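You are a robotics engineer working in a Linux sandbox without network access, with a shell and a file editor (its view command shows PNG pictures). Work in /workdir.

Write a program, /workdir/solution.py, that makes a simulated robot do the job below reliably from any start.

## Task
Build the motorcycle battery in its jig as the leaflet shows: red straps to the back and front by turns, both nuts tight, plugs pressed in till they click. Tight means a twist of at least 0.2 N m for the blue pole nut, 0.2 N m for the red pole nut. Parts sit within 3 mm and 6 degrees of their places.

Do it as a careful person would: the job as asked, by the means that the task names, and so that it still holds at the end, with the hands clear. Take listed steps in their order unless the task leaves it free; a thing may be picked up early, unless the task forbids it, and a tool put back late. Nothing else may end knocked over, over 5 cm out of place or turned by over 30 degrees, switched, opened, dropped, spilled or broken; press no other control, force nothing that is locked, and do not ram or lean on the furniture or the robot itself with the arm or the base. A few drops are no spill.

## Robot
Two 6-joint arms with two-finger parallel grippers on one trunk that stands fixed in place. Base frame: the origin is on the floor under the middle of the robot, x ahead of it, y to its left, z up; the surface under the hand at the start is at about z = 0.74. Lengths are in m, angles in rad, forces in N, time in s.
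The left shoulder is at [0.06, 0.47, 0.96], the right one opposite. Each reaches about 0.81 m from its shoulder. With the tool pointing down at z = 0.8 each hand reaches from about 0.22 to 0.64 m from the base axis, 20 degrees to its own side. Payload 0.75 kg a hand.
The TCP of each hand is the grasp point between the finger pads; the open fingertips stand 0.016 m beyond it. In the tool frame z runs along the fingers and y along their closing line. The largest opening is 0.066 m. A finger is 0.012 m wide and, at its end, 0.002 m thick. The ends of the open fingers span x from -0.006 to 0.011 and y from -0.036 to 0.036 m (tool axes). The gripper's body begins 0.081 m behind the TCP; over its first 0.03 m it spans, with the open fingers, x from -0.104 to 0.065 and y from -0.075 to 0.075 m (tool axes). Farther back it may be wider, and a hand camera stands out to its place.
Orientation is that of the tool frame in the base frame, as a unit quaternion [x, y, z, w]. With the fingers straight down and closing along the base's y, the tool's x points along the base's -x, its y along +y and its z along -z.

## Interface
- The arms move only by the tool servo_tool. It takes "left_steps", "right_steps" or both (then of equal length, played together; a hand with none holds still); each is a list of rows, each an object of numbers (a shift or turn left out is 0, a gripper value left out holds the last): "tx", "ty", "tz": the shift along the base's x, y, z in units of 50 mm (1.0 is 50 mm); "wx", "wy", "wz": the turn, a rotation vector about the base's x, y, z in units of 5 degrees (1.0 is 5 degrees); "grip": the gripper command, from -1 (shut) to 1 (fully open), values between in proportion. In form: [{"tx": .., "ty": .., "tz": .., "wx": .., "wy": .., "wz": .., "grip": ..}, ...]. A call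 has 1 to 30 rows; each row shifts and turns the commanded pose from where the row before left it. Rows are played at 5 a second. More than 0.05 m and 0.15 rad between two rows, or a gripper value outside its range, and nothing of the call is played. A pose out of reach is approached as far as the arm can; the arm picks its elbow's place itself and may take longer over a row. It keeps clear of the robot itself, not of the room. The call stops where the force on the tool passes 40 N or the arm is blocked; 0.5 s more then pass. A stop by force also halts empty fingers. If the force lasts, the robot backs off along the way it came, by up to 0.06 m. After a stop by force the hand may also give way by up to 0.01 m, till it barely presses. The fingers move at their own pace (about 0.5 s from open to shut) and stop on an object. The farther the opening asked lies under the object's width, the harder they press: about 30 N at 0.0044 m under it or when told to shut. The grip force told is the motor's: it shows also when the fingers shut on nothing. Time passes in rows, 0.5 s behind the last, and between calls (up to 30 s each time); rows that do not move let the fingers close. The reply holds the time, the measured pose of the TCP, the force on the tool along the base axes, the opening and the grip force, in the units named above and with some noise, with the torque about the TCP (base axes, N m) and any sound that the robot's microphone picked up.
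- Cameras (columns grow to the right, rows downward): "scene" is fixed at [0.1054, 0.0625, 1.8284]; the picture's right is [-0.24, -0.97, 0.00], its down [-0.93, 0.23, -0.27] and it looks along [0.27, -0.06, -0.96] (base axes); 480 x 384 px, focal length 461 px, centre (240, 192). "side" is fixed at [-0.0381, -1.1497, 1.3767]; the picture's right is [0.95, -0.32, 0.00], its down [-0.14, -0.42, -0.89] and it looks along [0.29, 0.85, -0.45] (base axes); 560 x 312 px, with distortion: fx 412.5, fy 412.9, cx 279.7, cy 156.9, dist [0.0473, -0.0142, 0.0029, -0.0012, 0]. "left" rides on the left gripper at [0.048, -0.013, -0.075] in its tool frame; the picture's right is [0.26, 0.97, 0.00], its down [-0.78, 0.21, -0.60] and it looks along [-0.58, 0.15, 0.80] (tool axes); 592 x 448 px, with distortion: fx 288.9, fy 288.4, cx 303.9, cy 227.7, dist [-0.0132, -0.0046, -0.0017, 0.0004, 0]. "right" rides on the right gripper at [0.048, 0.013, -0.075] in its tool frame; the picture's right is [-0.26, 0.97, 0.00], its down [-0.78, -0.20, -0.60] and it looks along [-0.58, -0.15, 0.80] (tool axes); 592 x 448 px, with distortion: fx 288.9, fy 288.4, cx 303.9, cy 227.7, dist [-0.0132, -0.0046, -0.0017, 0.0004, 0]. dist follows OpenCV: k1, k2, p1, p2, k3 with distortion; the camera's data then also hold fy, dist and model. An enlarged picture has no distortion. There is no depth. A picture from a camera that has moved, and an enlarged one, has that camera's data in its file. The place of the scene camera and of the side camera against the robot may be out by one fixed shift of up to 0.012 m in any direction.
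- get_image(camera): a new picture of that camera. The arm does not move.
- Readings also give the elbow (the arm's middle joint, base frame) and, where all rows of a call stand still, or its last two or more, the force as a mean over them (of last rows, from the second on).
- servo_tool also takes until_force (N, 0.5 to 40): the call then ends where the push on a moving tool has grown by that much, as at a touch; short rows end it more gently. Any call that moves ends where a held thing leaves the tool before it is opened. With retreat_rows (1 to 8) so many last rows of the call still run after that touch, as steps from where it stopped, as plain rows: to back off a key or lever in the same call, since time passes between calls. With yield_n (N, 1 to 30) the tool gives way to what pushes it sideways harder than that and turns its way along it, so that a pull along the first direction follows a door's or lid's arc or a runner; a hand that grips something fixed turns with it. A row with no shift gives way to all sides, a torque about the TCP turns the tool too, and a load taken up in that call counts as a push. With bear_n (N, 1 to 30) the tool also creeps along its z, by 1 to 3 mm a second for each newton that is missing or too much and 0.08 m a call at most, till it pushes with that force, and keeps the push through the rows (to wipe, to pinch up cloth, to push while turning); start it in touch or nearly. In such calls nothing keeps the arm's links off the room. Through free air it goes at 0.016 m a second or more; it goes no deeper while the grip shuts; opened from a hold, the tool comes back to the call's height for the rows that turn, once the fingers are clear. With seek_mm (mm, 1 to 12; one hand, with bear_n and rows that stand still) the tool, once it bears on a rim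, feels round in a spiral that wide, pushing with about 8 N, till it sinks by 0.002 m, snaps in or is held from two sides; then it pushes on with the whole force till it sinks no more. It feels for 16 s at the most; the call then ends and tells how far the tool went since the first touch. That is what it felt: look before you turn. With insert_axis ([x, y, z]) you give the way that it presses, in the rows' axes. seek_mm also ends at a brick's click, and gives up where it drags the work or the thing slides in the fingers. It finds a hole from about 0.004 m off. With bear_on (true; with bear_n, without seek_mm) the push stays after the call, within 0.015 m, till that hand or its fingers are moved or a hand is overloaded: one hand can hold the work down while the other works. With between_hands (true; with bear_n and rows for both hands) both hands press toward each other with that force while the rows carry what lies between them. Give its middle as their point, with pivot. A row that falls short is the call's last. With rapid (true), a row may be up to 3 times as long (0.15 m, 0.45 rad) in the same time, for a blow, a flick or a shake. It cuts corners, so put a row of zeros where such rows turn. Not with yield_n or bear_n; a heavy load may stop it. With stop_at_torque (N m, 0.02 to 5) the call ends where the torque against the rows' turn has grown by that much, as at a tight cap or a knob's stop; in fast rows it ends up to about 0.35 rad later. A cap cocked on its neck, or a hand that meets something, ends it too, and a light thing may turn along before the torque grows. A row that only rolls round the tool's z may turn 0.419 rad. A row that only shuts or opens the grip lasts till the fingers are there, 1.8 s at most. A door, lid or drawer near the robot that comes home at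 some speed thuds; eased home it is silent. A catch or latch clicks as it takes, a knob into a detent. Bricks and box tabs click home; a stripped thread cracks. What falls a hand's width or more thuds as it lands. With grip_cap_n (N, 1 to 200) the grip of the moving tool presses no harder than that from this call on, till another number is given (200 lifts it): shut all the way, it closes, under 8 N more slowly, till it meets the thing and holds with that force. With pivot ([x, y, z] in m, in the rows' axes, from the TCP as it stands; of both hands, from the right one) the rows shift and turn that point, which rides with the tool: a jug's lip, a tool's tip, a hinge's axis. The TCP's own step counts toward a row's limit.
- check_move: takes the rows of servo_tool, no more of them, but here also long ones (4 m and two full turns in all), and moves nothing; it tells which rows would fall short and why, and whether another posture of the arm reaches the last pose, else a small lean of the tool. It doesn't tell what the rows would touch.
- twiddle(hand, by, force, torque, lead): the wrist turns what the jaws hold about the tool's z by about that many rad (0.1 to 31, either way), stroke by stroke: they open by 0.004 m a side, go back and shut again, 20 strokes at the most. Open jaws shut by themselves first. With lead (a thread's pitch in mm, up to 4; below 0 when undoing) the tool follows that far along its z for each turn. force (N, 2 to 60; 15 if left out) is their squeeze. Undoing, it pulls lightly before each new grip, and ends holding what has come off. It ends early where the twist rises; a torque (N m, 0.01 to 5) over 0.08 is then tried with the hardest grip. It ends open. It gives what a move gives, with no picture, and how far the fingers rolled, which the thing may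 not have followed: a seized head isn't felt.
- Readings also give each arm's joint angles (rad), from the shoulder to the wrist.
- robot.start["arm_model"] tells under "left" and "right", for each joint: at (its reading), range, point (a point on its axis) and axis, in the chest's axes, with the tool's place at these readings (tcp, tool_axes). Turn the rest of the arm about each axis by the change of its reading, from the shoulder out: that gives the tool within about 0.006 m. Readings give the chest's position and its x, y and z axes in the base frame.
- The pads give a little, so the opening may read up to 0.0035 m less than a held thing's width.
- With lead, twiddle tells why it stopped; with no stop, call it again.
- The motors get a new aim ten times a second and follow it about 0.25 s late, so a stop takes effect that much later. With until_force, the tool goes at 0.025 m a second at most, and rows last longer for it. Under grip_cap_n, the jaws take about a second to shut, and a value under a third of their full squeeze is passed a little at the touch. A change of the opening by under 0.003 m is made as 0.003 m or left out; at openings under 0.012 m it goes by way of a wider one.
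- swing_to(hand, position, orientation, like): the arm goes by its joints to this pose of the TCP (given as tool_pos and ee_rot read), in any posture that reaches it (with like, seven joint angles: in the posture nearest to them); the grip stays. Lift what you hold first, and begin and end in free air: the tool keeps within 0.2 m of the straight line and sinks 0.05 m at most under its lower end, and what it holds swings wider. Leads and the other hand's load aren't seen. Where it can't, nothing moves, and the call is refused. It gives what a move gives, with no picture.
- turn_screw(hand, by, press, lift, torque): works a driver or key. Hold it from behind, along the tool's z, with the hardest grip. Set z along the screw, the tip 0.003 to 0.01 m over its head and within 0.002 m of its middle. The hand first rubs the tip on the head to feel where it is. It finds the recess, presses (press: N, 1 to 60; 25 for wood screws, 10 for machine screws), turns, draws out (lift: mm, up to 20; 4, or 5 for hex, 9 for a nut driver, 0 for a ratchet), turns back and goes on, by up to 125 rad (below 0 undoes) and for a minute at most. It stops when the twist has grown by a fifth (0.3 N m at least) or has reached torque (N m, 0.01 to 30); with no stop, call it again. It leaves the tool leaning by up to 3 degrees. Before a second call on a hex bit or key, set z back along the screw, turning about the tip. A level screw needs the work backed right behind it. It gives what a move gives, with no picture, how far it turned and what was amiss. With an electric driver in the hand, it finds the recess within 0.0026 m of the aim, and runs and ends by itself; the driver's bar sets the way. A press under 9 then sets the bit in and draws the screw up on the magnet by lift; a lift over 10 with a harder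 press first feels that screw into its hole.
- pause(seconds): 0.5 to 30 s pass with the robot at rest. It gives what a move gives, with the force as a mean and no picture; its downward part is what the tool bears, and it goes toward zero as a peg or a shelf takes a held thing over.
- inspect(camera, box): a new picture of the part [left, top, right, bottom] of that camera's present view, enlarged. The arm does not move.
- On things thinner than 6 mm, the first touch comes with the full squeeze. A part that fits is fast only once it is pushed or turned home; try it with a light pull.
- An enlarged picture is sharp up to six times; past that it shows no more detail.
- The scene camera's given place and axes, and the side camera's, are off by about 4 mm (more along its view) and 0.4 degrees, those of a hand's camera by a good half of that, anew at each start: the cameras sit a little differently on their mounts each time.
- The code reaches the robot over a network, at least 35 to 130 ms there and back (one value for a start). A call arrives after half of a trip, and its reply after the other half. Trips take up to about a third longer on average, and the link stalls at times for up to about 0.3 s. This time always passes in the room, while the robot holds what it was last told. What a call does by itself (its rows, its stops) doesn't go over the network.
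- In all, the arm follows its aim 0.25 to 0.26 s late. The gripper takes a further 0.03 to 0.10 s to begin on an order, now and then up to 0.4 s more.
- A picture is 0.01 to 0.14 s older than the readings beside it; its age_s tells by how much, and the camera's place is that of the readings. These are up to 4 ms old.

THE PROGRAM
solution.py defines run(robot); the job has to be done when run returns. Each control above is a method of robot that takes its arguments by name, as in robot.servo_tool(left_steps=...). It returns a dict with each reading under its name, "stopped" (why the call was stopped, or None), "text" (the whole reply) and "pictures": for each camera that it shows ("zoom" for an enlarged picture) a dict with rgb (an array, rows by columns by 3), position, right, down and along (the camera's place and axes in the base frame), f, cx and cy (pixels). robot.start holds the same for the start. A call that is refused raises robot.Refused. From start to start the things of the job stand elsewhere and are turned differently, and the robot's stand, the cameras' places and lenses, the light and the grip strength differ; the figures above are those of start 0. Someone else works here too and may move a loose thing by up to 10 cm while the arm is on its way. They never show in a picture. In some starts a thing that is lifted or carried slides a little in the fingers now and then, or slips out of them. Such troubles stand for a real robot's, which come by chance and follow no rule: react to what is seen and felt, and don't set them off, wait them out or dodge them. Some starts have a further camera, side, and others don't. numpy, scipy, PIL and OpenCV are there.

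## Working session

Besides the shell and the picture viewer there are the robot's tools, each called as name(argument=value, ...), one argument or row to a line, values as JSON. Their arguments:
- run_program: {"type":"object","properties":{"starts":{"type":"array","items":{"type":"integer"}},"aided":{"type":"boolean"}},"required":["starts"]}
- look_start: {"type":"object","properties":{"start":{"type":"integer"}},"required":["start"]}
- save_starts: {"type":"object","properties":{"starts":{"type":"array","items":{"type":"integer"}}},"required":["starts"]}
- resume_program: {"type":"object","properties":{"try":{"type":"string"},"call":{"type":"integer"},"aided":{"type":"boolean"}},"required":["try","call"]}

Start 0 reads:
time_s: 0.0
left_tool_pos: [0.2814, 0.0621, 1.0548]
left_ee_rot: [0.002, 1.0, 0.007, -0.004]
left_contact_force: [0.3, 1.3, 0.1]
left_torque: [0.0, -0.02, 0.0]
left_opening: 0.0659
left_gripper_force: 0.0
left_joint angles: [1.073, 0.394, 0.0, 1.042, 0.002, 1.723, 1.07]
left_elbow: [0.141, 0.32, 1.214]
right_tool_pos: [0.3209, -0.1463, 1.0574]
right_ee_rot: [-0.002, 1.0, -0.005, -0.003]
right_contact_force: [-0.2, 0.1, 0.8]
right_torque: [0.0, -0.02, 0.0]
right_opening: 0.0659
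right_gripper_force: 0.1
right_joint angles: [0.892, 0.202, 0.0, 1.318, 0.0, 1.635, 0.887]
right_elbow: [0.1351, -0.3782, 1.242]
chest position: [-0.0001, 0.0, 0.9599]
chest axes: [[1.0, 0.0, 0.0], [0.0, 1.0, 0.0], [0.0, 0.0, 1.0]]
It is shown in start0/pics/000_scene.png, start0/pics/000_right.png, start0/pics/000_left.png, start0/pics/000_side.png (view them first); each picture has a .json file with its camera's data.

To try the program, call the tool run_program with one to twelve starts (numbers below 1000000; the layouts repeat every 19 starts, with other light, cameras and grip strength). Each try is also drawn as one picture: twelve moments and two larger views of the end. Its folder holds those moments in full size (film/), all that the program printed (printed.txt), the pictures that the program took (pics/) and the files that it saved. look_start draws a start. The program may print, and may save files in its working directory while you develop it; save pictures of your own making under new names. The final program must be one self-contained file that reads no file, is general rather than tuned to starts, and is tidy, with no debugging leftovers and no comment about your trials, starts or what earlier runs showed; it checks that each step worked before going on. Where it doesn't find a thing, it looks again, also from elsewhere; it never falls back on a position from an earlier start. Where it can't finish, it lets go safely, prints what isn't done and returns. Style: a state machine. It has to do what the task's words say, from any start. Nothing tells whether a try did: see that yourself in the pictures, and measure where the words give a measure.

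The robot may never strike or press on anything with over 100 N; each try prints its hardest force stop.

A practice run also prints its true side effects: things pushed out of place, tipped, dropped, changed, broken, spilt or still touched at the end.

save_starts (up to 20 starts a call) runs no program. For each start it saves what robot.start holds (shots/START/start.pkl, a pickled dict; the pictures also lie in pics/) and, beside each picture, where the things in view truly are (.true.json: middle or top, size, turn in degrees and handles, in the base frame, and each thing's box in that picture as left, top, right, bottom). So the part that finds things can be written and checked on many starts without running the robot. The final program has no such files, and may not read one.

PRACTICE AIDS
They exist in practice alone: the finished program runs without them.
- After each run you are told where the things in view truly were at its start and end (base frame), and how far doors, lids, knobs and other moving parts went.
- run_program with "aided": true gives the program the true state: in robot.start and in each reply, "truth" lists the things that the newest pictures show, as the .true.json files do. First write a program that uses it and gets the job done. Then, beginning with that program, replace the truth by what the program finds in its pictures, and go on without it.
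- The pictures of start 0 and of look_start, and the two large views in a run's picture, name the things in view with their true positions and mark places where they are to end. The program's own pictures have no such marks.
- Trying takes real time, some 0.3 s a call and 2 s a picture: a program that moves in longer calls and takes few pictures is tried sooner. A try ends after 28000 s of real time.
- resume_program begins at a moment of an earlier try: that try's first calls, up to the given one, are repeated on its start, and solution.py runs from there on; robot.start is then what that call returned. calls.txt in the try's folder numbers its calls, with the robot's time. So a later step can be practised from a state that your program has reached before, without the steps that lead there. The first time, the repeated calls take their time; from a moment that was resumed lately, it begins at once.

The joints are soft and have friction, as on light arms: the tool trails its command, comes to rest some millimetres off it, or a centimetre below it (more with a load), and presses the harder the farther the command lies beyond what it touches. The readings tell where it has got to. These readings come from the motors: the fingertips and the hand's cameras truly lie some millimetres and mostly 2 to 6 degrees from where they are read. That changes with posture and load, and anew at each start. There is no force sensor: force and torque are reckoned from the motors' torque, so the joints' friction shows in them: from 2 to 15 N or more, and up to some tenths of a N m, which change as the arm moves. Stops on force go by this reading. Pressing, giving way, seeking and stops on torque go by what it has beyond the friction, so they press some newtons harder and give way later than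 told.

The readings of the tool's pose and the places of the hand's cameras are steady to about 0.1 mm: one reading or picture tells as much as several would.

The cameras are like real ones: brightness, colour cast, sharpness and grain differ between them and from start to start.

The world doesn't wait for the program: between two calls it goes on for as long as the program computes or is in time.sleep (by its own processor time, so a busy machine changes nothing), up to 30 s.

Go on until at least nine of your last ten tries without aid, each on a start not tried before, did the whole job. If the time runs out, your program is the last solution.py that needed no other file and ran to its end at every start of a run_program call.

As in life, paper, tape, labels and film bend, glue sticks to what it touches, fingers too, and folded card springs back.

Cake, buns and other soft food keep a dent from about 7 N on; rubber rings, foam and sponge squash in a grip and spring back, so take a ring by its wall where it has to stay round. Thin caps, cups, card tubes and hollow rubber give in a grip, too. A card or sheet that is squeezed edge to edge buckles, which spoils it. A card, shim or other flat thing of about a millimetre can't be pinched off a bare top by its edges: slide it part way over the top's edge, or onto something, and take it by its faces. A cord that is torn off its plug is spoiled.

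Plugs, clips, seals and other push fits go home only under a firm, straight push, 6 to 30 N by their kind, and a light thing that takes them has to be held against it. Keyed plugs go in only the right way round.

```bash
cd /workdir; ls -laR . | head -50; cat start0/pics/*.json; nproc; free -g; python3 -V
```

```text
.:
total 16
drwxr-xr-x  4 agent agent 4096 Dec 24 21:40 .
drwxr-xr-x 22 root  root  4096 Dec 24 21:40 ..
drwxr-xr-x  2 agent agent 4096 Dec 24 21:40 pics
drwxr-xr-x  3 agent agent 4096 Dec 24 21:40 start0

./pics:
total 8
drwxr-xr-x 2 agent agent 4096 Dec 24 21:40 .
drwxr-xr-x 4 agent agent 4096 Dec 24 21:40 ..

./start0:
total 12
drwxr-xr-x 3 agent agent 4096 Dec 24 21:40 .
drwxr-xr-x 4 agent agent 4096 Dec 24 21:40 ..
drwxr-xr-x 2 agent agent 4096 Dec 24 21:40 pics

./start0/pics:
total 1280
drwxr-xr-x 2 agent agent   4096 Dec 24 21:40 .
drwxr-xr-x 3 agent agent   4096 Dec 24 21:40 ..
-rw-r--r-- 1 agent agent    276 Jan  1  1970 000_left.json
-rw-r--r-- 1 agent agent 361548 Jan  1  1970 000_left.png
-rw-r--r-- 1 agent agent    279 Jan  1  1970 000_right.json
-rw-r--r-- 1 agent agent 317284 Jan  1  1970 000_right.png
-rw-r--r-- 1 agent agent    199 Jan  1  1970 000_scene.json
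-rw-r--r-- 1 agent agent 316377 Jan  1  1970 000_scene.png
-rw-r--r-- 1 agent agent    278 Jan  1  1970 000_side.json
-rw-r--r-- 1 agent agent 279953 Jan  1  1970 000_side.png
{"position": [0.2343, 0.0477, 1.13], "right": [-0.2525, 0.9674, 0.0157], "down": [0.7817, 0.1944, 0.5925], "along": [0.5702, 0.1619, -0.8054], "f": 288.9, "cx": 303.9, "cy": 227.7, "fy": 288.4, "dist": [-0.0132, -0.0046, -0.0017, 0.0004, 0], "model": "radial", "age_s": 0.138}{"position": [0.2736, -0.1325, 1.1327], "right": [0.2528, 0.9675, -0.0117], "down": [0.7807, -0.1968, 0.5931], "along": [0.5715, -0.159, -0.805], "f": 288.9, "cx": 303.9, "cy": 227.7, "fy": 288.4, "dist": [-0.0132, -0.0046, -0.0017, 0.0004, 0], "model": "radial", "age_s": 0.104}{"position": [0.1054, 0.0625, 1.8284], "right": [-0.2356, -0.9719, 0.0], "down": [-0.9348, 0.2266, -0.2736], "along": [0.2659, -0.0644, -0.9619], "f": 461.0, "cx": 240.0, "cy": 192.0, "age_s": 0.117}{"position": [-0.0381, -1.1497, 1.3767], "right": [0.9469, -0.3215, 0.0], "down": [-0.1437, -0.4234, -0.8945], "along": [0.2876, 0.847, -0.4471], "f": 412.5, "cx": 279.7, "cy": 156.9, "fy": 412.9, "dist": [0.0473, -0.0142, 0.0029, -0.0012, 0], "model": "radial", "age_s": 0.138}2
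               total        used        free      shared  buff/cache   available
Mem:               3           0           3           0           0           3
Swap:              0           0           0
Python 3.13.15
```

View /workdir/start0/pics/000_scene.png

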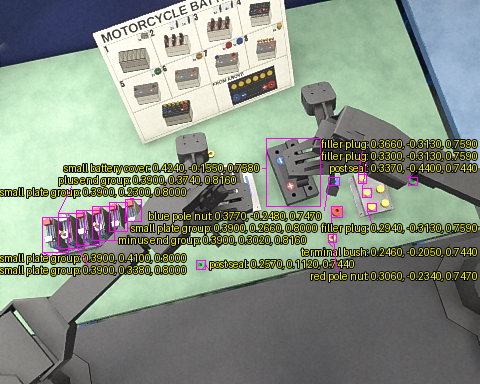

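View /workdir/start0/pics/000_right.png

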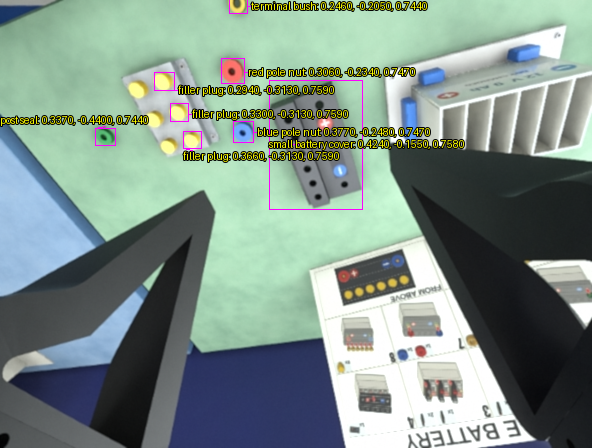

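View /workdir/start0/pics/000_left.png

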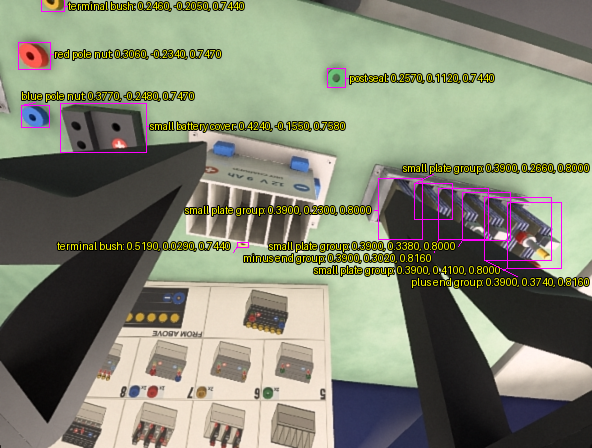

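View /workdir/start0/pics/000_side.png

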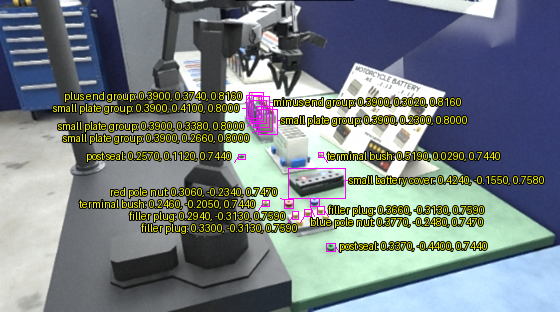

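save_starts(
  starts=[0,1,2,3,4,5,6,7,8,9,10,11,12,13,14,15,16,17,18],
)

```text
shots/0: start.pkl, pics/000_scene.true.json, pics/000_right.true.json, pics/000_left.true.json, pics/000_side.true.json
shots/1: start.pkl, pics/000_scene.true.json, pics/000_right.true.json, pics/000_left.true.json, pics/000_side.true.json
shots/2: start.pkl, pics/000_scene.true.json, pics/000_right.true.json, pics/000_left.true.json, pics/000_side.true.json
shots/3: start.pkl, pics/000_scene.true.json, pics/000_right.true.json, pics/000_left.true.json, pics/000_side.true.json
shots/4: start.pkl, pics/000_scene.true.json, pics/000_right.true.json, pics/000_left.true.json, pics/000_side.true.json
shots/5: start.pkl, pics/000_scene.true.json, pics/000_right.true.json, pics/000_left.true.json, pics/000_side.true.json
shots/6: start.pkl, pics/000_scene.true.json, pics/000_right.true.json, pics/000_left.true.json, pics/000_side.true.json
shots/7: start.pkl, pics/000_scene.true.json, pics/000_right.true.json, pics/000_left.true.json, pics/000_side.true.json
shots/8: start.pkl, pics/000_scene.true.json, pics/000_right.true.json, pics/000_left.true.json, pics/000_side.true.json
shots/9: start.pkl, pics/000_scene.true.json, pics/000_right.true.json, pics/000_left.true.json, pics/000_side.true.json
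shots/10: start.pkl, pics/000_scene.true.json, pics/000_right.true.json, pics/000_left.true.json, pics/000_side.true.json
shots/11: start.pkl, pics/000_scene.true.json, pics/000_right.true.json, pics/000_left.true.json, pics/000_side.true.json
shots/12: start.pkl, pics/000_scene.true.json, pics/000_right.true.json, pics/000_left.true.json, pics/000_side.true.json
shots/13: start.pkl, pics/000_scene.true.json, pics/000_right.true.json, pics/000_left.true.json, pics/000_side.true.json
shots/14: start.pkl, pics/000_scene.true.json, pics/000_right.true.json, pics/000_left.true.json, pics/000_side.true.json
shots/15: start.pkl, pics/000_scene.true.json, pics/000_right.true.json, pics/000_left.true.json, pics/000_side.true.json
shots/16: start.pkl, pics/000_scene.true.json, pics/000_right.true.json, pics/000_left.true.json, pics/000_side.true.json
shots/17: start.pkl, pics/000_scene.true.json, pics/000_right.true.json, pics/000_left.true.json, pics/000_side.true.json
shots/18: start.pkl, pics/000_scene.true.json, pics/000_right.true.json, pics/000_left.true.json, pics/000_side.true.json
```

```bash
cd /workdir; ls -R shots | head -30; cat shots/0/pics/*scene.true.json; python3 -c "
import pickle
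d=pickle.load(open('shots/0/start.pkl','rb'))
for k,v in d.items():
    if k=='pictures':
        for c,p in v.items(): print(c,{a:(b if a!='rgb' else b.shape) for a,b in p.items()})
    else: print(k,repr(v))
"; pip list 2>/dev/null
```

```text
shots:
0
1
10
11
12
13
14
15
16
17
18
2
3
4
5
6
7
8
9

shots/0:
pics
start.pkl

shots/0/pics:
000_left.json
000_left.png
000_left.true.json
000_right.json
{"time_s": 0.0, "things": [{"name": "minus end group", "centre": [0.39, 0.302, 0.816], "size": [0.018, 0.066, 0.141], "yaw": -90.0, "tilt": 0, "foot_top_z": [0.746, 0.887], "box": [92, 206, 114, 240]}, {"name": "small plate group", "centre": [0.39, 0.41, 0.8], "size": [0.018, 0.066, 0.108], "yaw": -90.0, "tilt": 0, "foot_top_z": [0.746, 0.854], "box": [42, 217, 68, 252]}, {"name": "small plate group", "centre": [0.39, 0.23, 0.8], "size": [0.018, 0.066, 0.108], "yaw": -90.0, "tilt": 0, "foot_top_z": [0.746, 0.854], "box": [125, 199, 141, 221]}, {"name": "small plate group", "centre": [0.39, 0.338, 0.8], "size": [0.018, 0.066, 0.108], "yaw": -90.0, "tilt": 0, "foot_top_z": [0.746, 0.854], "box": [76, 210, 99, 245]}, {"name": "small plate group", "centre": [0.39, 0.266, 0.8], "size": [0.018, 0.066, 0.108], "yaw": -90.0, "tilt": 0, "foot_top_z": [0.746, 0.854], "box": [109, 202, 127, 231]}, {"name": "plus end group", "centre": [0.39, 0.374, 0.816], "size": [0.018, 0.066, 0.141], "yaw": 90.0, "tilt": 0, "foot_top_z": [0.746, 0.887], "box": [58, 213, 84, 248]}, {"name": "small battery cover", "centre": [0.424, -0.155, 0.758], "size": [0.148, 0.081, 0.036], "yaw": -174.0, "tilt": 0, "foot_top_z": [0.74, 0.776], "box": [266, 138, 320, 206]}, {"name": "post seal", "centre": [0.257, 0.112, 0.744], "size": [0.021, 0.021, 0.008], "yaw": -129.0, "tilt": 0, "foot_top_z": [0.74, 0.748], "box":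 [196, 260, 205, 269]}, {"name": "terminal bush", "centre": [0.246, -0.205, 0.744], "size": [0.017, 0.017, 0.009], "yaw": 84.0, "tilt": 0, "foot_top_z": [0.74, 0.749], "box": [328, 234, 336, 242]}, {"name": "post seal", "centre": [0.337, -0.44, 0.744], "size": [0.021, 0.021, 0.008], "yaw": 69.0, "tilt": 0, "foot_top_z": [0.74, 0.748], "box": [408, 177, 417, 185]}, {"name": "terminal bush", "centre": [0.519, 0.029, 0.744], "size": [0.017, 0.017, 0.009], "yaw": -179.0, "tilt": 0, "foot_top_z": [0.74, 0.749]}, {"name": "blue pole nut", "centre": [0.377, -0.248, 0.747], "size": [0.025, 0.025, 0.015], "yaw": 30.0, "tilt": 0, "foot_top_z": [0.74, 0.755], "box": [328, 177, 339, 185]}, {"name": "red pole nut", "centre": [0.306, -0.234, 0.747], "size": [0.025, 0.025, 0.015], "yaw": -73.0, "tilt": 0, "foot_top_z": [0.74, 0.755], "box": [331, 206, 342, 217]}, {"name": "filler plug", "centre": [0.294, -0.313, 0.759], "size": [0.018, 0.018, 0.024], "yaw": -90.0, "tilt": 0, "foot_top_z": [0.747, 0.771], "box": [367, 203, 376, 211]}, {"name": "filler plug", "centre": [0.33, -0.313, 0.759], "size": [0.018, 0.018, 0.024], "yaw": -90.0, "tilt": 0, "foot_top_z": [0.747, 0.771], "box": [362, 188, 371, 197]}, {"name": "filler plug", "centre": [0.366, -0.313, 0.759], "size": [0.018, 0.018, 0.024], "yaw": -90.0, "tilt": 0, "foot_top_z": [0.747, 0.771], "box": [358, 174, 366, 183]}]}stopped None
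text 'time_s: 0.0\nleft_tool_pos: [0.2814, 0.0621, 1.0548]\nleft_ee_rot: [0.002, 1.0, 0.007, -0.004]\nleft_contact_force: [0.3, 1.3, 0.1]\nleft_torque: [0.0, -0.02, 0.0]\nleft_opening: 0.0659\nleft_gripper_force: 0.0\nleft_joint angles: [1.073, 0.394, 0.0, 1.042, 0.002, 1.723, 1.07]\nleft_elbow: [0.141, 0.32, 1.214]\nright_tool_pos: [0.3209, -0.1463, 1.0574]\nright_ee_rot: [-0.002, 1.0, -0.005, -0.003]\nright_contact_force: [-0.2, 0.1, 0.8]\nright_torque: [0.0, -0.02, 0.0]\nright_opening: 0.0659\nright_gripper_force: 0.1\nright_joint angles: [0.892, 0.202, 0.0, 1.318, 0.0, 1.635, 0.887]\nright_elbow: [0.1351, -0.3782, 1.242]\nchest position: [-0.0001, 0.0, 0.9599]\nchest axes: [[1.0, 0.0, 0.0], [0.0, 1.0, 0.0], [0.0, 0.0, 1.0]]'
time_s 0.0
left_tool_pos [0.2814, 0.0621, 1.0548]
left_ee_rot [0.002, 1.0, 0.007, -0.004]
left_contact_force [0.3, 1.3, 0.1]
left_torque [0.0, -0.02, 0.0]
left_opening 0.0659
left_gripper_force 0.0
left_joint angles [1.073, 0.394, 0.0, 1.042, 0.002, 1.723, 1.07]
left_elbow [0.141, 0.32, 1.214]
right_tool_pos [0.3209, -0.1463, 1.0574]
right_ee_rot [-0.002, 1.0, -0.005, -0.003]
right_contact_force [-0.2, 0.1, 0.8]
right_torque [0.0, -0.02, 0.0]
right_opening 0.0659
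right_gripper_force 0.1
right_joint angles [0.892, 0.202, 0.0, 1.318, 0.0, 1.635, 0.887]
right_elbow [0.1351, -0.3782, 1.242]
chest position [-0.0001, 0.0, 0.9599]
chest axes [[1.0, 0.0, 0.0], [0.0, 1.0, 0.0], [0.0, 0.0, 1.0]]
scene {'position': array([0.1054, 0.0625, 1.8284]), 'right': array([-0.2356, -0.9719,  0.    ]), 'down': array([-0.9348,  0.2266, -0.2736]), 'along': array([ 0.2659, -0.0644, -0.9619]), 'f': 461.0, 'cx': 240.0, 'cy': 192.0, 'age_s': 0.117, 'rgb': (384, 480, 3)}
right {'position': array([ 0.2736, -0.1325,  1.1327]), 'right': array([ 0.2528,  0.9675, -0.0117]), 'down': array([ 0.7807, -0.1968,  0.5931]), 'along': array([ 0.5715, -0.159 , -0.805 ]), 'f': 288.9, 'cx': 303.9, 'cy': 227.7, 'fy': 288.4, 'dist': array([-0.0132, -0.0046, -0.0017,  0.0004,  0.    ]), 'model': 'radial', 'age_s': 0.104, 'rgb': (448, 592, 3)}
left {'position': array([0.2343, 0.0477, 1.13  ]), 'right': array([-0.2525,  0.9674,  0.0157]), 'down': array([0.7817, 0.1944, 0.5925]), 'along': array([ 0.5702,  0.1619, -0.8054]), 'f': 288.9, 'cx': 303.9, 'cy': 227.7, 'fy': 288.4, 'dist': array([-0.0132, -0.0046, -0.0017,  0.0004,  0.    ]), 'model': 'radial', 'age_s': 0.138, 'rgb': (448, 592, 3)}
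side {'position': array([-0.0381, -1.1497,  1.3767]), 'right': array([ 0.9469, -0.3215,  0.    ]), 'down': array([-0.1437, -0.4234, -0.8945]), 'along': array([ 0.2876,  0.847 , -0.4471]), 'f': 412.5, 'cx': 279.7, 'cy': 156.9, 'fy': 412.9, 'dist': array([ 0.0473, -0.0142,  0.0029, -0.0012,  0.    ]), 'model': 'radial', 'age_s': 0.138, 'rgb': (312, 560, 3)}
arm_model {'left': {'at': [1.07285, 0.39444, 0.0, 1.04161, 0.00192, 1.72247, 1.06936], 'range': [[-3.05433, 3.05433], [-1.81514, 1.22173], [0.0, 0.0], [0.03491, 3.10669], [-3.05433, 3.05433], [-1.8326, 2.19911], [-3.05433, 3.05433]], 'point': [[0.06, 0.47, -0.048], [0.06, 0.47, 0.0], [0.06, 0.47, 0.0], [0.1413, 0.3204, 0.2541], [0.236, 0.1463, 0.281], [0.2833, 0.0592, 0.2944], [0.2823, 0.0607, 0.1897]], 'axis': [[0.0, 0.0, -1.0], [0.8786, 0.4776, 0.0], [0.0, 0.0, 0.0], [0.8786, 0.4776, 0.0], [-0.4733, 0.8706, -0.1344], [0.8787, 0.4774, -0.0019], [0.0097, -0.0138, 0.9999]], 'slides': [False, False, False, False, False, False, False], 'tcp': [0.2814, 0.062, 0.0947], 'tool_axes': [[-1.0, 0.0029, 0.0089], [0.003, 0.9999, 0.0138], [-0.0089, 0.0138, -0.9999]]}, 'right': {'at': [0.89221, 0.20281, 0.0, 1.31737, -0.00052, 1.63468, 0.88733], 'range': [[-3.05433, 3.05433], [-1.81514, 1.22173], [0.0, 0.0], [0.03491, 3.10669], [-3.05433, 3.05433], [-1.8326, 2.19911], [-3.05433, 3.05433]], 'point': [[0.06, -0.47, -0.0481], [0.06, -0.47, 0.0], [0.06, -0.47, 0.0], [0.1345, -0.3775, 0.2818], [0.2599, -0.222, 0.2919], [0.3226, -0.1443, 0.297], [0.3218, -0.1454, 0.1923]], 'axis': [[0.0, 0.0, 1.0], [-0.7785, 0.6276, 0.0], [0.0, 0.0, 0.0], [-0.7785, 0.6276, 0.0], [0.6268, 0.7775, 0.0505], [-0.7785, 0.6276, -0.0005], [-0.008, -0.0107, -0.9999]], 'slides': [False, False, False, False, False, False, False], 'tcp': [0.3211, -0.1464, 0.0973], 'tool_axes':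 [[-1.0, -0.0041, 0.0072], [-0.0042, 0.9999, -0.0106], [-0.0072, -0.0107, -0.9999]]}}
```

```bash
cd /workdir; cat > /tmp/m.py <<'E'
import json,glob,numpy as np
from PIL import Image
for s in range(19):
    T={}
    for f in sorted(glob.glob(f'shots/{s}/pics/*.true.json')):
        for t in json.load(open(f))['things']:
            T[(t['name'],tuple(t['centre']))]=t
    print('---',s,[f.split('_')[-1][:-10] for f in sorted(glob.glob(f'shots/{s}/pics/*.true.json'))])
    print('; '.join(f"{k[0].replace('small ','').replace(' group','').replace('terminal ','').replace('post ','').replace(' pole','').replace('filler ','').replace('battery ','')} {k[1][0]:.3f},{k[1][1]:.3f},{k[1][2]:.3f} {T[k]['yaw']:.0f}" for k in sorted(T)))
ims=[Image.open(f'shots/{s}/pics/000_scene.png') for s in range(19)]
print([i.size for i in ims])
for part in range(2):
    W=Image.new('RGB',(480*4,384*3))
    for k,i in enumerate(ims[part*12:part*12+12]): W.paste(i,((k%4)*480,(k//4)*384))
    W.save(f'/tmp/all{part}.png')
E
python3 /tmp/m.py; python3 -c "
import numpy,scipy,cv2,PIL;print(numpy.__version__,scipy.__version__,cv2.__version__,PIL.__version__)
import matplotlib"
```

```text
--- 0 ['left', 'right', 'scene', 'side']
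blue nut 0.377,-0.248,0.747 30; plug 0.294,-0.313,0.759 -90; plug 0.330,-0.313,0.759 -90; plug 0.366,-0.313,0.759 -90; minus end 0.390,0.302,0.816 -90; plus end 0.390,0.374,0.816 90; seal 0.257,0.112,0.744 -129; seal 0.337,-0.440,0.744 69; red nut 0.306,-0.234,0.747 -73; cover 0.424,-0.155,0.758 -174; plate 0.390,0.230,0.800 -90; plate 0.390,0.266,0.800 -90; plate 0.390,0.338,0.800 -90; plate 0.390,0.410,0.800 -90; bush 0.246,-0.205,0.744 84; bush 0.519,0.029,0.744 -179
--- 1 ['left', 'right', 'scene', 'side']
blue nut 0.338,-0.092,0.747 -84; plug 0.294,-0.213,0.759 -90; plug 0.330,-0.213,0.759 -90; plug 0.366,-0.213,0.759 -90; minus end 0.390,0.402,0.816 -90; plus end 0.390,0.474,0.816 90; seal 0.238,-0.145,0.744 -172; seal 0.463,-0.219,0.744 -83; red nut 0.240,-0.031,0.747 -63; cover 0.440,-0.093,0.758 110; plate 0.390,0.330,0.800 -90; plate 0.390,0.366,0.800 -90; plate 0.390,0.438,0.800 -90; plate 0.390,0.510,0.800 -90; bush 0.310,0.114,0.744 -156; bush 0.350,-0.344,0.744 19
--- 2 ['left', 'right', 'scene', 'side']
blue nut 0.372,-0.127,0.747 -94; plug 0.294,-0.263,0.759 -90; plug 0.330,-0.263,0.759 -90; plug 0.366,-0.263,0.759 -90; minus end 0.390,0.352,0.816 -90; plus end 0.390,0.424,0.816 90; seal 0.261,0.068,0.744 -98; seal 0.546,0.062,0.744 155; red nut 0.255,-0.061,0.747 -69; cover 0.497,-0.121,0.758 79; plate 0.390,0.280,0.800 -90; plate 0.390,0.316,0.800 -90; plate 0.390,0.388,0.800 -90; plate 0.390,0.460,0.800 -90; bush 0.281,0.151,0.744 107; bush 0.282,-0.011,0.744 77
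--- 3 ['left', 'right', 'scene', 'side']
blue nut 0.427,-0.217,0.747 -124; plug 0.344,-0.313,0.759 -90; plug 0.380,-0.313,0.759 -90; plug 0.416,-0.313,0.759 -90; minus end 0.440,0.302,0.816 -90; plus end 0.440,0.374,0.816 90; seal 0.470,-0.105,0.744 80; seal 0.565,0.091,0.744 84; red nut 0.507,-0.244,0.747 -98; cover 0.331,-0.038,0.758 67; plate 0.440,0.230,0.800 -90; plate 0.440,0.266,0.800 -90; plate 0.440,0.338,0.800 -90; plate 0.440,0.410,0.800 -90; bush 0.370,-0.448,0.744 -120; bush 0.517,-0.203,0.744 -9
--- 4 ['left', 'right', 'scene', 'side']
blue nut 0.306,-0.043,0.747 -84; plug 0.344,-0.163,0.759 -90; plug 0.380,-0.163,0.759 -90; plug 0.416,-0.163,0.759 -90; minus end 0.440,0.452,0.816 -90; plus end 0.440,0.524,0.816 90; seal 0.342,0.134,0.744 -109; seal 0.564,0.119,0.744 154; red nut 0.353,0.004,0.747 -122; cover 0.533,-0.018,0.758 -38; plate 0.440,0.380,0.800 -90; plate 0.440,0.416,0.800 -90; plate 0.440,0.488,0.800 -90; plate 0.440,0.560,0.800 -90; bush 0.421,0.001,0.744 -146; bush 0.569,0.173,0.744 -99
--- 5 ['left', 'right', 'scene', 'side']
blue nut 0.282,-0.216,0.747 -140; plug 0.294,-0.313,0.759 -90; plug 0.330,-0.313,0.759 -90; plug 0.366,-0.313,0.759 -90; minus end 0.390,0.302,0.816 -90; plus end 0.390,0.374,0.816 90; seal 0.308,-0.051,0.744 8; seal 0.491,-0.024,0.744 79; red nut 0.227,-0.105,0.747 -92; cover 0.545,-0.305,0.758 92; plate 0.390,0.230,0.800 -90; plate 0.390,0.266,0.800 -90; plate 0.390,0.338,0.800 -90; plate 0.390,0.410,0.800 -90; bush 0.250,0.012,0.744 -24; bush 0.310,0.137,0.744 137
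--- 6 ['left', 'right', 'scene', 'side']
blue nut 0.274,-0.066,0.747 -120; plug 0.294,-0.263,0.759 -90; plug 0.330,-0.263,0.759 -90; plug 0.366,-0.263,0.759 -90; minus end 0.390,0.352,0.816 -90; plus end 0.390,0.424,0.816 90; seal 0.223,-0.280,0.744 173; seal 0.397,-0.060,0.744 34; red nut 0.271,-0.141,0.747 -71; cover 0.477,-0.177,0.758 100; plate 0.390,0.280,0.800 -90; plate 0.390,0.316,0.800 -90; plate 0.390,0.388,0.800 -90; plate 0.390,0.460,0.800 -90; bush 0.228,-0.122,0.744 140; bush 0.443,-0.287,0.744 -51
--- 7 ['left', 'right', 'scene', 'side']
blue nut 0.298,-0.039,0.747 -114; plug 0.294,-0.213,0.759 -90; plug 0.330,-0.213,0.759 -90; plug 0.366,-0.213,0.759 -90; minus end 0.390,0.402,0.816 -90; plus end 0.390,0.474,0.816 90; seal 0.235,0.134,0.744 -78; seal 0.365,-0.006,0.744 -58; red nut 0.457,-0.169,0.747 -93; cover 0.574,-0.096,0.758 -165; plate 0.390,0.330,0.800 -90; plate 0.390,0.366,0.800 -90; plate 0.390,0.438,0.800 -90; plate 0.390,0.510,0.800 -90; bush 0.248,0.047,0.744 102; bush 0.450,-0.241,0.744 79
--- 8 ['left', 'right', 'scene', 'side']
blue nut 0.465,-0.076,0.747 -82; plug 0.444,-0.213,0.759 -90; plug 0.480,-0.213,0.759 -90; plug 0.516,-0.213,0.759 -90; minus end 0.540,0.402,0.816 -90; plus end 0.540,0.474,0.816 90; seal 0.460,0.131,0.744 81; seal 0.461,-0.020,0.744 -92; red nut 0.394,-0.116,0.747 -107; cover 0.674,-0.129,0.758 59; plate 0.540,0.330,0.800 -90; plate 0.540,0.366,0.800 -90; plate 0.540,0.438,0.800 -90; plate 0.540,0.510,0.800 -90; bush 0.585,-0.299,0.744 -150; bush 0.656,0.198,0.744 -22
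--- 9 ['left', 'right', 'scene', 'side']
blue nut 0.312,-0.166,0.747 -100; plug 0.344,-0.263,0.759 -90; plug 0.380,-0.263,0.759 -90; plug 0.416,-0.263,0.759 -90; minus end 0.440,0.352,0.816 -90; plus end 0.440,0.424,0.816 90; seal 0.347,-0.113,0.744 18; seal 0.591,-0.248,0.744 -89; red nut 0.417,-0.153,0.747 -63; cover 0.514,-0.106,0.758 -109; plate 0.440,0.280,0.800 -90; plate 0.440,0.316,0.800 -90; plate 0.440,0.388,0.800 -90; plate 0.440,0.460,0.800 -90; bush 0.416,-0.363,0.744 158; bush 0.514,-0.231,0.744 -51
--- 10 ['left', 'right', 'scene', 'side']
blue nut 0.238,-0.064,0.747 -82; plug 0.294,-0.213,0.759 -90; plug 0.330,-0.213,0.759 -90; plug 0.366,-0.213,0.759 -90; minus end 0.390,0.402,0.816 -90; plus end 0.390,0.474,0.816 90; seal 0.248,0.259,0.744 -14; seal 0.504,0.247,0.744 99; red nut 0.471,-0.053,0.747 66; cover 0.585,-0.268,0.758 -49; plate 0.390,0.330,0.800 -90; plate 0.390,0.366,0.800 -90; plate 0.390,0.438,0.800 -90; plate 0.390,0.510,0.800 -90; bush 0.229,-0.215,0.744 -43; bush 0.280,-0.048,0.744 108
--- 11 ['left', 'right', 'scene', 'side']
blue nut 0.383,-0.186,0.747 -55; plug 0.344,-0.313,0.759 -90; plug 0.380,-0.313,0.759 -90; plug 0.416,-0.313,0.759 -90; minus end 0.440,0.302,0.816 -90; plus end 0.440,0.374,0.816 90; seal 0.310,0.068,0.744 66; seal 0.325,0.209,0.744 101; red nut 0.353,-0.109,0.747 -103; cover 0.535,-0.168,0.758 126; plate 0.440,0.230,0.800 -90; plate 0.440,0.266,0.800 -90; plate 0.440,0.338,0.800 -90; plate 0.440,0.410,0.800 -90; bush 0.552,0.003,0.744 147; bush 0.650,-0.306,0.744 167
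--- 12 ['left', 'right', 'scene', 'side']
blue nut 0.442,-0.156,0.747 -88; plug 0.344,-0.313,0.759 -90; plug 0.380,-0.313,0.759 -90; plug 0.416,-0.313,0.759 -90; minus end 0.440,0.302,0.816 -90; plus end 0.440,0.374,0.816 90; seal 0.591,0.085,0.744 121; seal 0.592,-0.030,0.744 -65; red nut 0.375,-0.134,0.747 -51; cover 0.651,-0.309,0.758 147; plate 0.440,0.230,0.800 -90; plate 0.440,0.266,0.800 -90; plate 0.440,0.338,0.800 -90; plate 0.440,0.410,0.800 -90; bush 0.319,-0.124,0.744 161; bush 0.329,0.123,0.744 123
--- 13 ['left', 'right', 'scene', 'side']
blue nut 0.345,-0.244,0.747 -94; plug 0.344,-0.313,0.759 -90; plug 0.380,-0.313,0.759 -90; plug 0.416,-0.313,0.759 -90; minus end 0.440,0.302,0.816 -90; plus end 0.440,0.374,0.816 90; seal 0.333,0.102,0.744 25; seal 0.628,-0.092,0.744 17; red nut 0.519,-0.281,0.747 78; cover 0.523,-0.190,0.758 12; plate 0.440,0.230,0.800 -90; plate 0.440,0.266,0.800 -90; plate 0.440,0.338,0.800 -90; plate 0.440,0.410,0.800 -90; bush 0.362,0.026,0.744 -92; bush 0.552,-0.078,0.744 162
--- 14 ['left', 'right', 'scene', 'side']
blue nut 0.343,-0.045,0.747 -100; plug 0.394,-0.213,0.759 -90; plug 0.430,-0.213,0.759 -90; plug 0.466,-0.213,0.759 -90; minus end 0.490,0.402,0.816 -90; plus end 0.490,0.474,0.816 90; seal 0.405,0.036,0.744 22; seal 0.468,-0.318,0.744 -81; red nut 0.444,-0.031,0.747 -111; cover 0.604,-0.181,0.758 179; plate 0.490,0.330,0.800 -90; plate 0.490,0.366,0.800 -90; plate 0.490,0.438,0.800 -90; plate 0.490,0.510,0.800 -90; bush 0.403,0.216,0.744 -83; bush 0.609,-0.325,0.744 76
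--- 15 ['left', 'right', 'scene', 'side']
blue nut 0.362,-0.220,0.747 -62; plug 0.294,-0.413,0.759 -90; plug 0.330,-0.413,0.759 -90; plug 0.366,-0.413,0.759 -90; minus end 0.390,0.202,0.816 -90; plus end 0.390,0.274,0.816 90; seal 0.227,-0.182,0.744 164; seal 0.611,-0.371,0.744 140; red nut 0.297,-0.289,0.747 -64; cover 0.473,-0.251,0.758 52; plate 0.390,0.130,0.800 -90; plate 0.390,0.166,0.800 -90; plate 0.390,0.238,0.800 -90; plate 0.390,0.310,0.800 -90; bush 0.286,-0.198,0.744 -169; bush 0.676,-0.345,0.744 126
--- 16 ['left', 'right', 'scene', 'side']
blue nut 0.463,-0.185,0.747 -40; plug 0.358,-0.224,0.749 12; plug 0.394,-0.313,0.759 -90; plug 0.430,-0.313,0.759 -90; minus end 0.490,0.302,0.816 -90; plus end 0.490,0.374,0.816 90; seal 0.329,-0.329,0.744 55; seal 0.626,-0.423,0.744 2; red nut 0.536,-0.143,0.747 -82; cover 0.621,-0.268,0.758 -39; plate 0.490,0.230,0.800 -90; plate 0.490,0.266,0.800 -90; plate 0.490,0.338,0.800 -90; plate 0.490,0.410,0.800 -90; bush 0.316,-0.223,0.744 68; bush 0.627,-0.054,0.744 -59
--- 17 ['left', 'right', 'scene', 'side']
blue nut 0.380,-0.065,0.747 -97; plug 0.344,-0.213,0.759 -90; plug 0.380,-0.213,0.759 -90; plug 0.416,-0.213,0.759 -90; minus end 0.440,0.402,0.816 -90; plus end 0.440,0.474,0.816 90; seal 0.298,-0.152,0.744 116; seal 0.365,-0.118,0.744 -14; red nut 0.428,-0.153,0.747 -87; cover 0.533,-0.164,0.758 75; plate 0.440,0.330,0.800 -90; plate 0.440,0.366,0.800 -90; plate 0.440,0.438,0.800 -90; plate 0.440,0.510,0.800 -90; bush 0.446,-0.056,0.744 171; bush 0.576,0.071,0.744 1
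--- 18 ['left', 'right', 'scene', 'side']
blue nut 0.321,-0.080,0.747 -76; plug 0.344,-0.263,0.759 -90; plug 0.380,-0.263,0.759 -90; plug 0.416,-0.263,0.759 -90; minus end 0.440,0.352,0.816 -90; plus end 0.440,0.424,0.816 90; seal 0.385,-0.169,0.744 113; seal 0.610,0.077,0.744 27; red nut 0.320,-0.184,0.747 -82; cover 0.545,-0.109,0.758 138; plate 0.440,0.280,0.800 -90; plate 0.440,0.316,0.800 -90; plate 0.440,0.388,0.800 -90; plate 0.440,0.460,0.800 -90; bush 0.300,-0.318,0.744 109; bush 0.564,-0.252,0.744 -101
[(480, 384), (480, 384), (480, 384), (480, 384), (480, 384), (480, 384), (480, 384), (480, 384), (480, 384), (480, 384), (480, 384), (480, 384), (480, 384), (480, 384), (480, 384), (480, 384), (480, 384), (480, 384), (480, 384)]
2.3.5 1.16.1 4.12.0 12.3.0Traceback (most recent call last):
  File "<string>", line 3, in <module>
    import matplotlib
ModuleNotFoundError: No module named 'matplotlib'
```

View /tmp/all0.png

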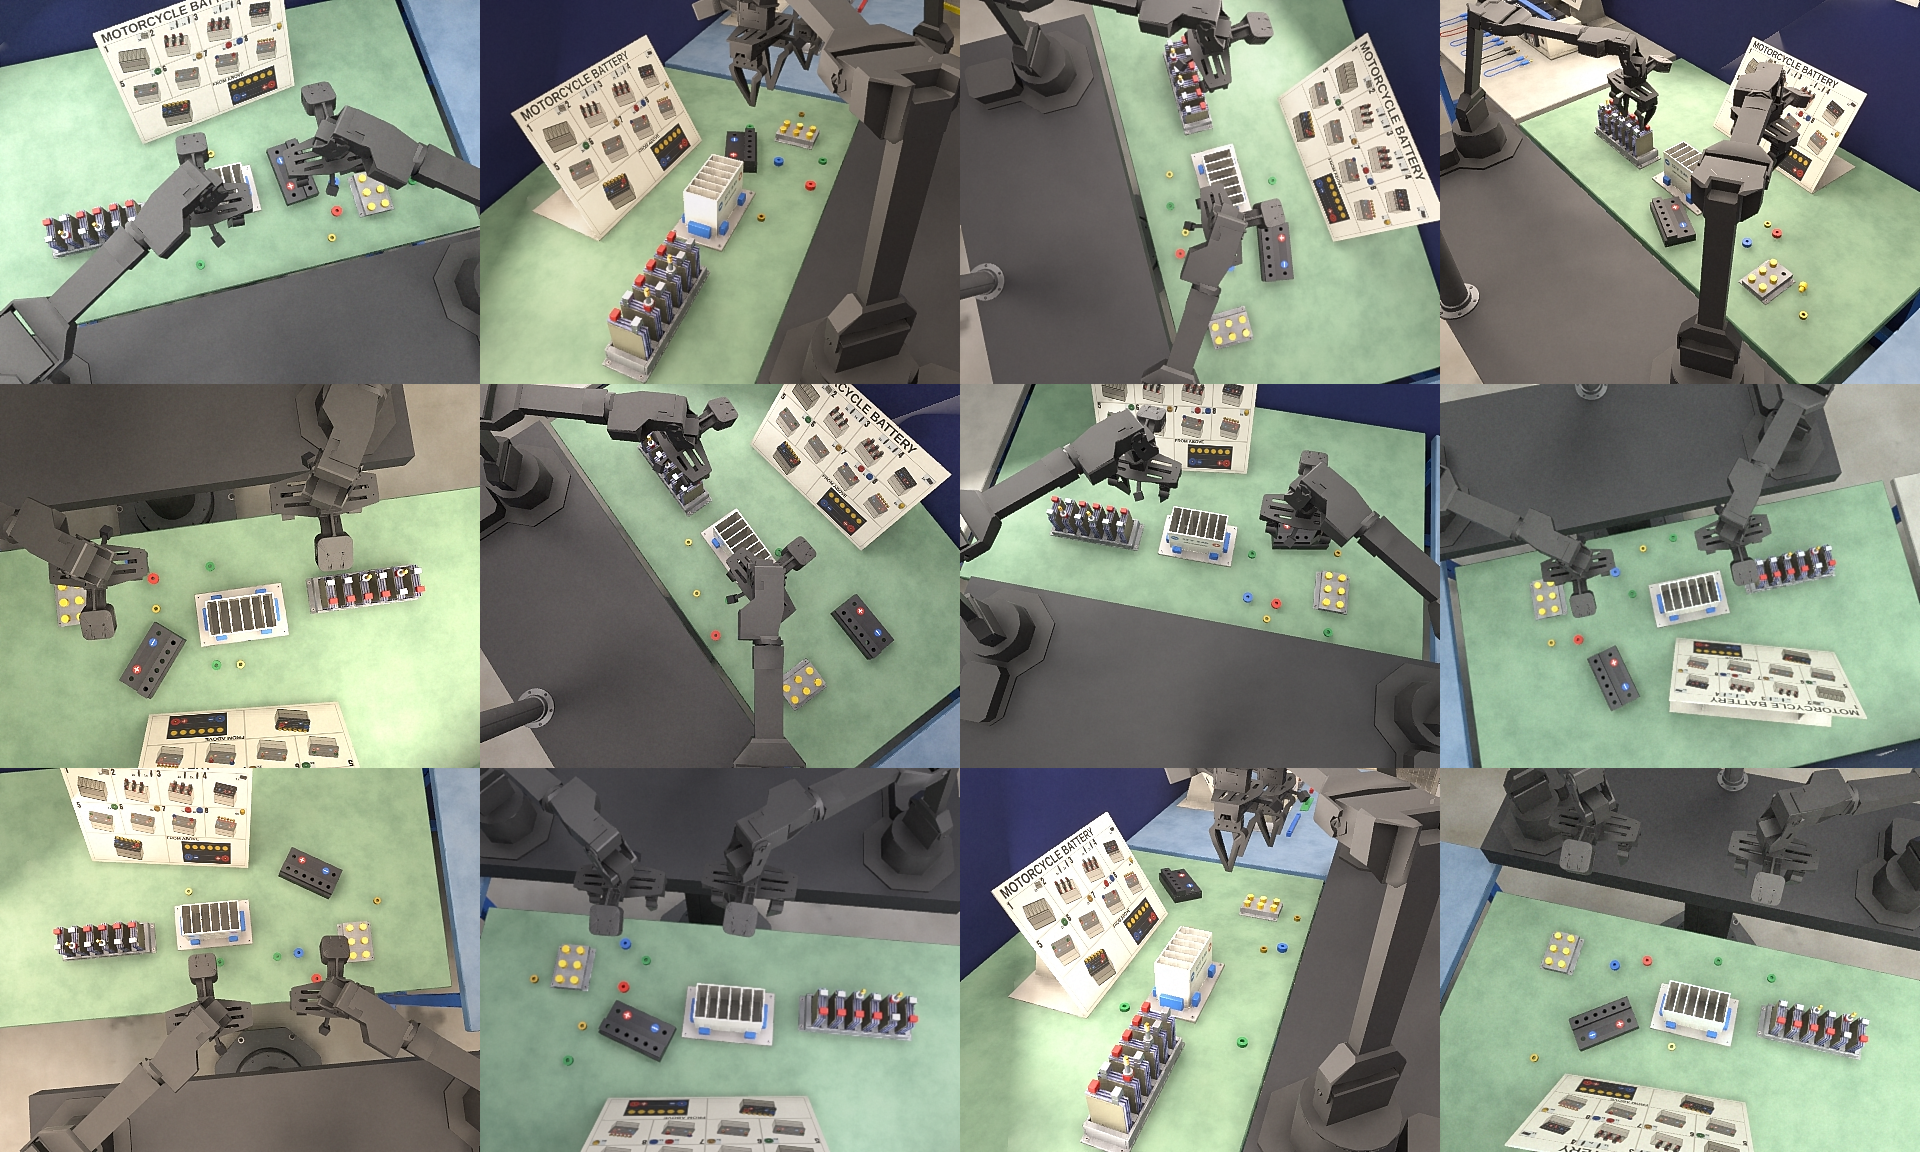

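View /tmp/all1.png

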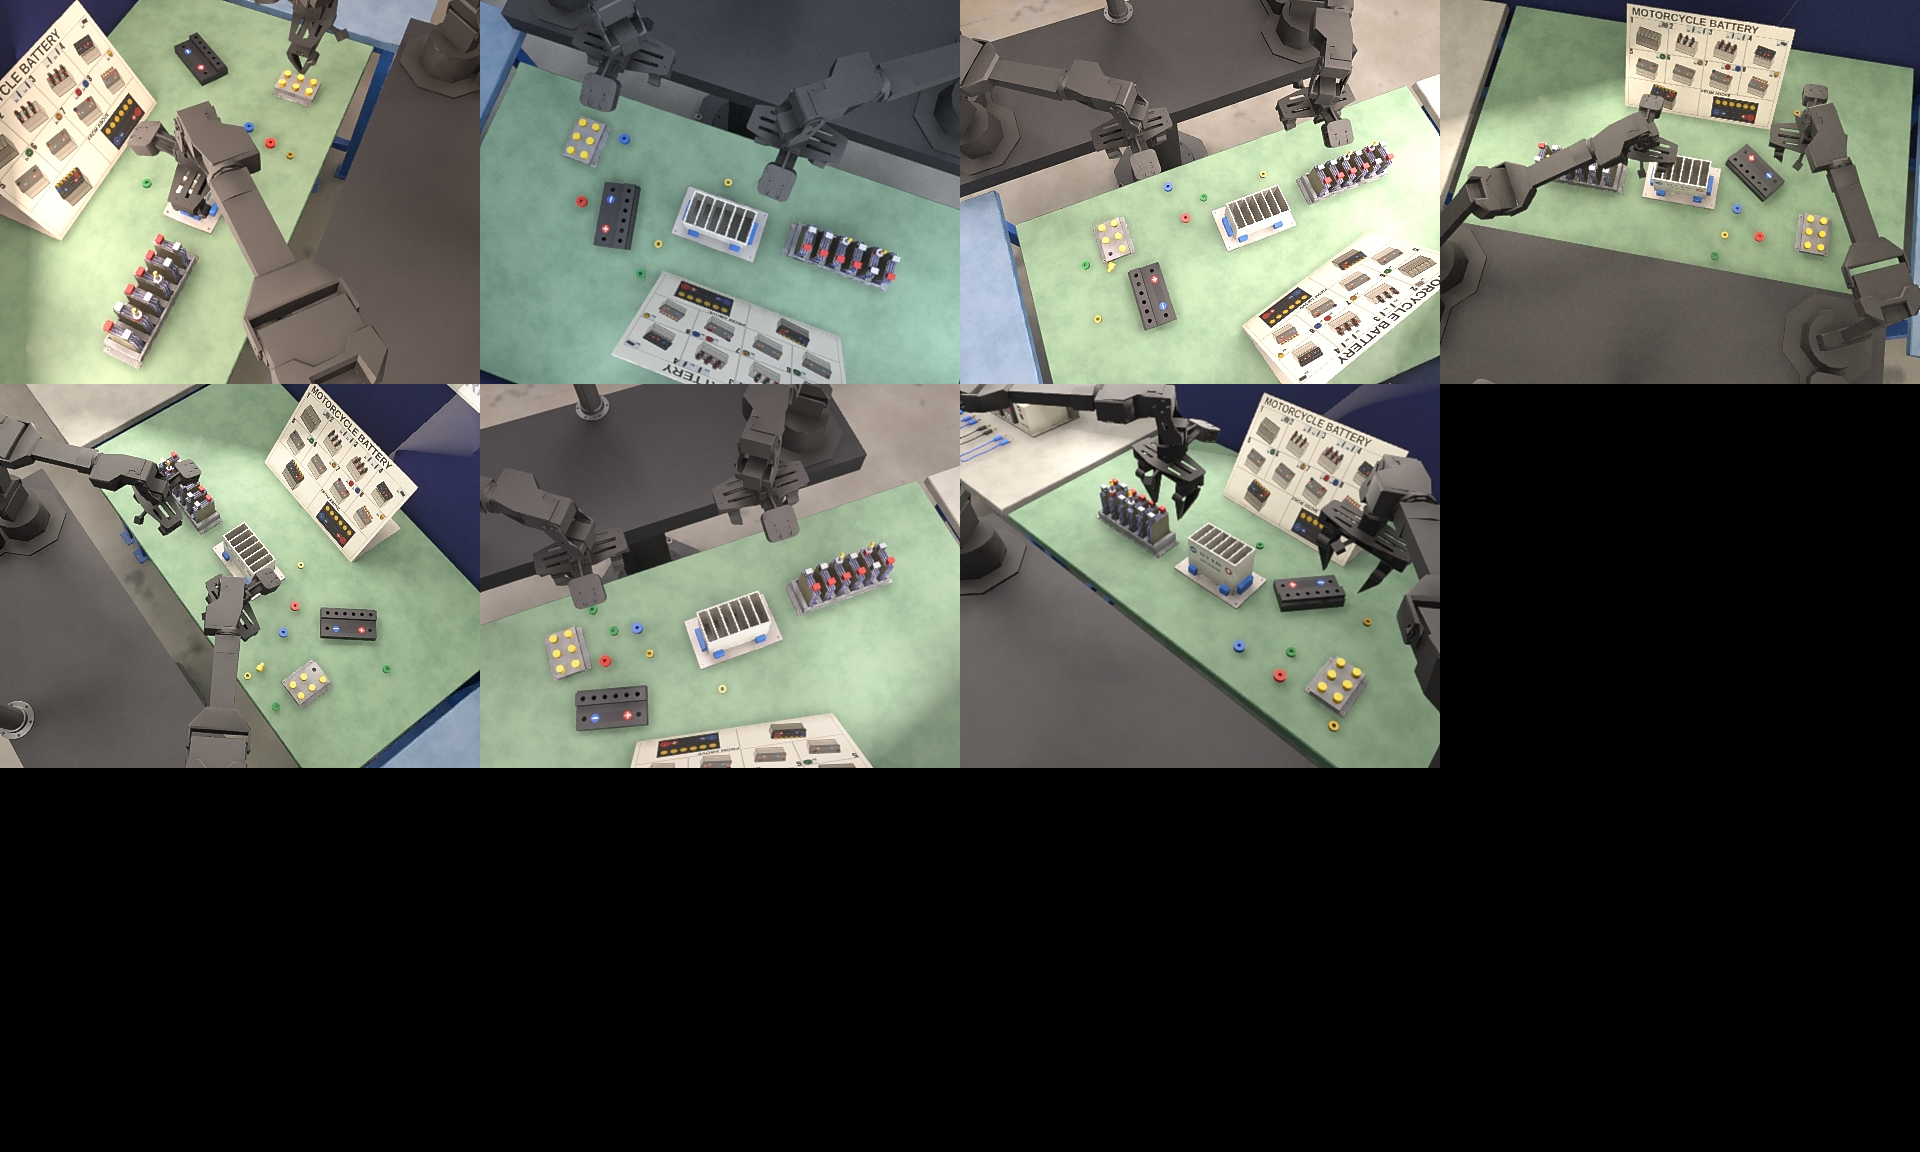

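```bash
cd /workdir; cat > solution.py <<'E'
import numpy as np
from PIL import Image
def run(robot):
    def z(cam, box, name):
        r = robot.inspect(camera=cam, box=box)
        p = r['pictures']['zoom']
        print(name, {k:(v if k!='rgb' else v.shape) for k,v in p.items()}, r['time_s'] if 'time_s' in r else None)
        print(r['text'])
        Image.fromarray(p['rgb']).save(name+'.png')
    z('scene',[50,0,260,105],'leaf')
    z('scene',[60,0,160,80],'leafa')
    z('scene',[150,0,260,80],'leafb')
    z('scene',[85,40,175,105],'leafc')
    z('scene',[165,40,255,105],'leafd')
    z('scene',[50,140,160,205],'rack')
    z('scene',[165,120,260,195],'case')
    z('scene',[270,70,350,140],'cover')
    z('scene',[290,140,390,220],'tray')
E
```

```text
(no output)
```

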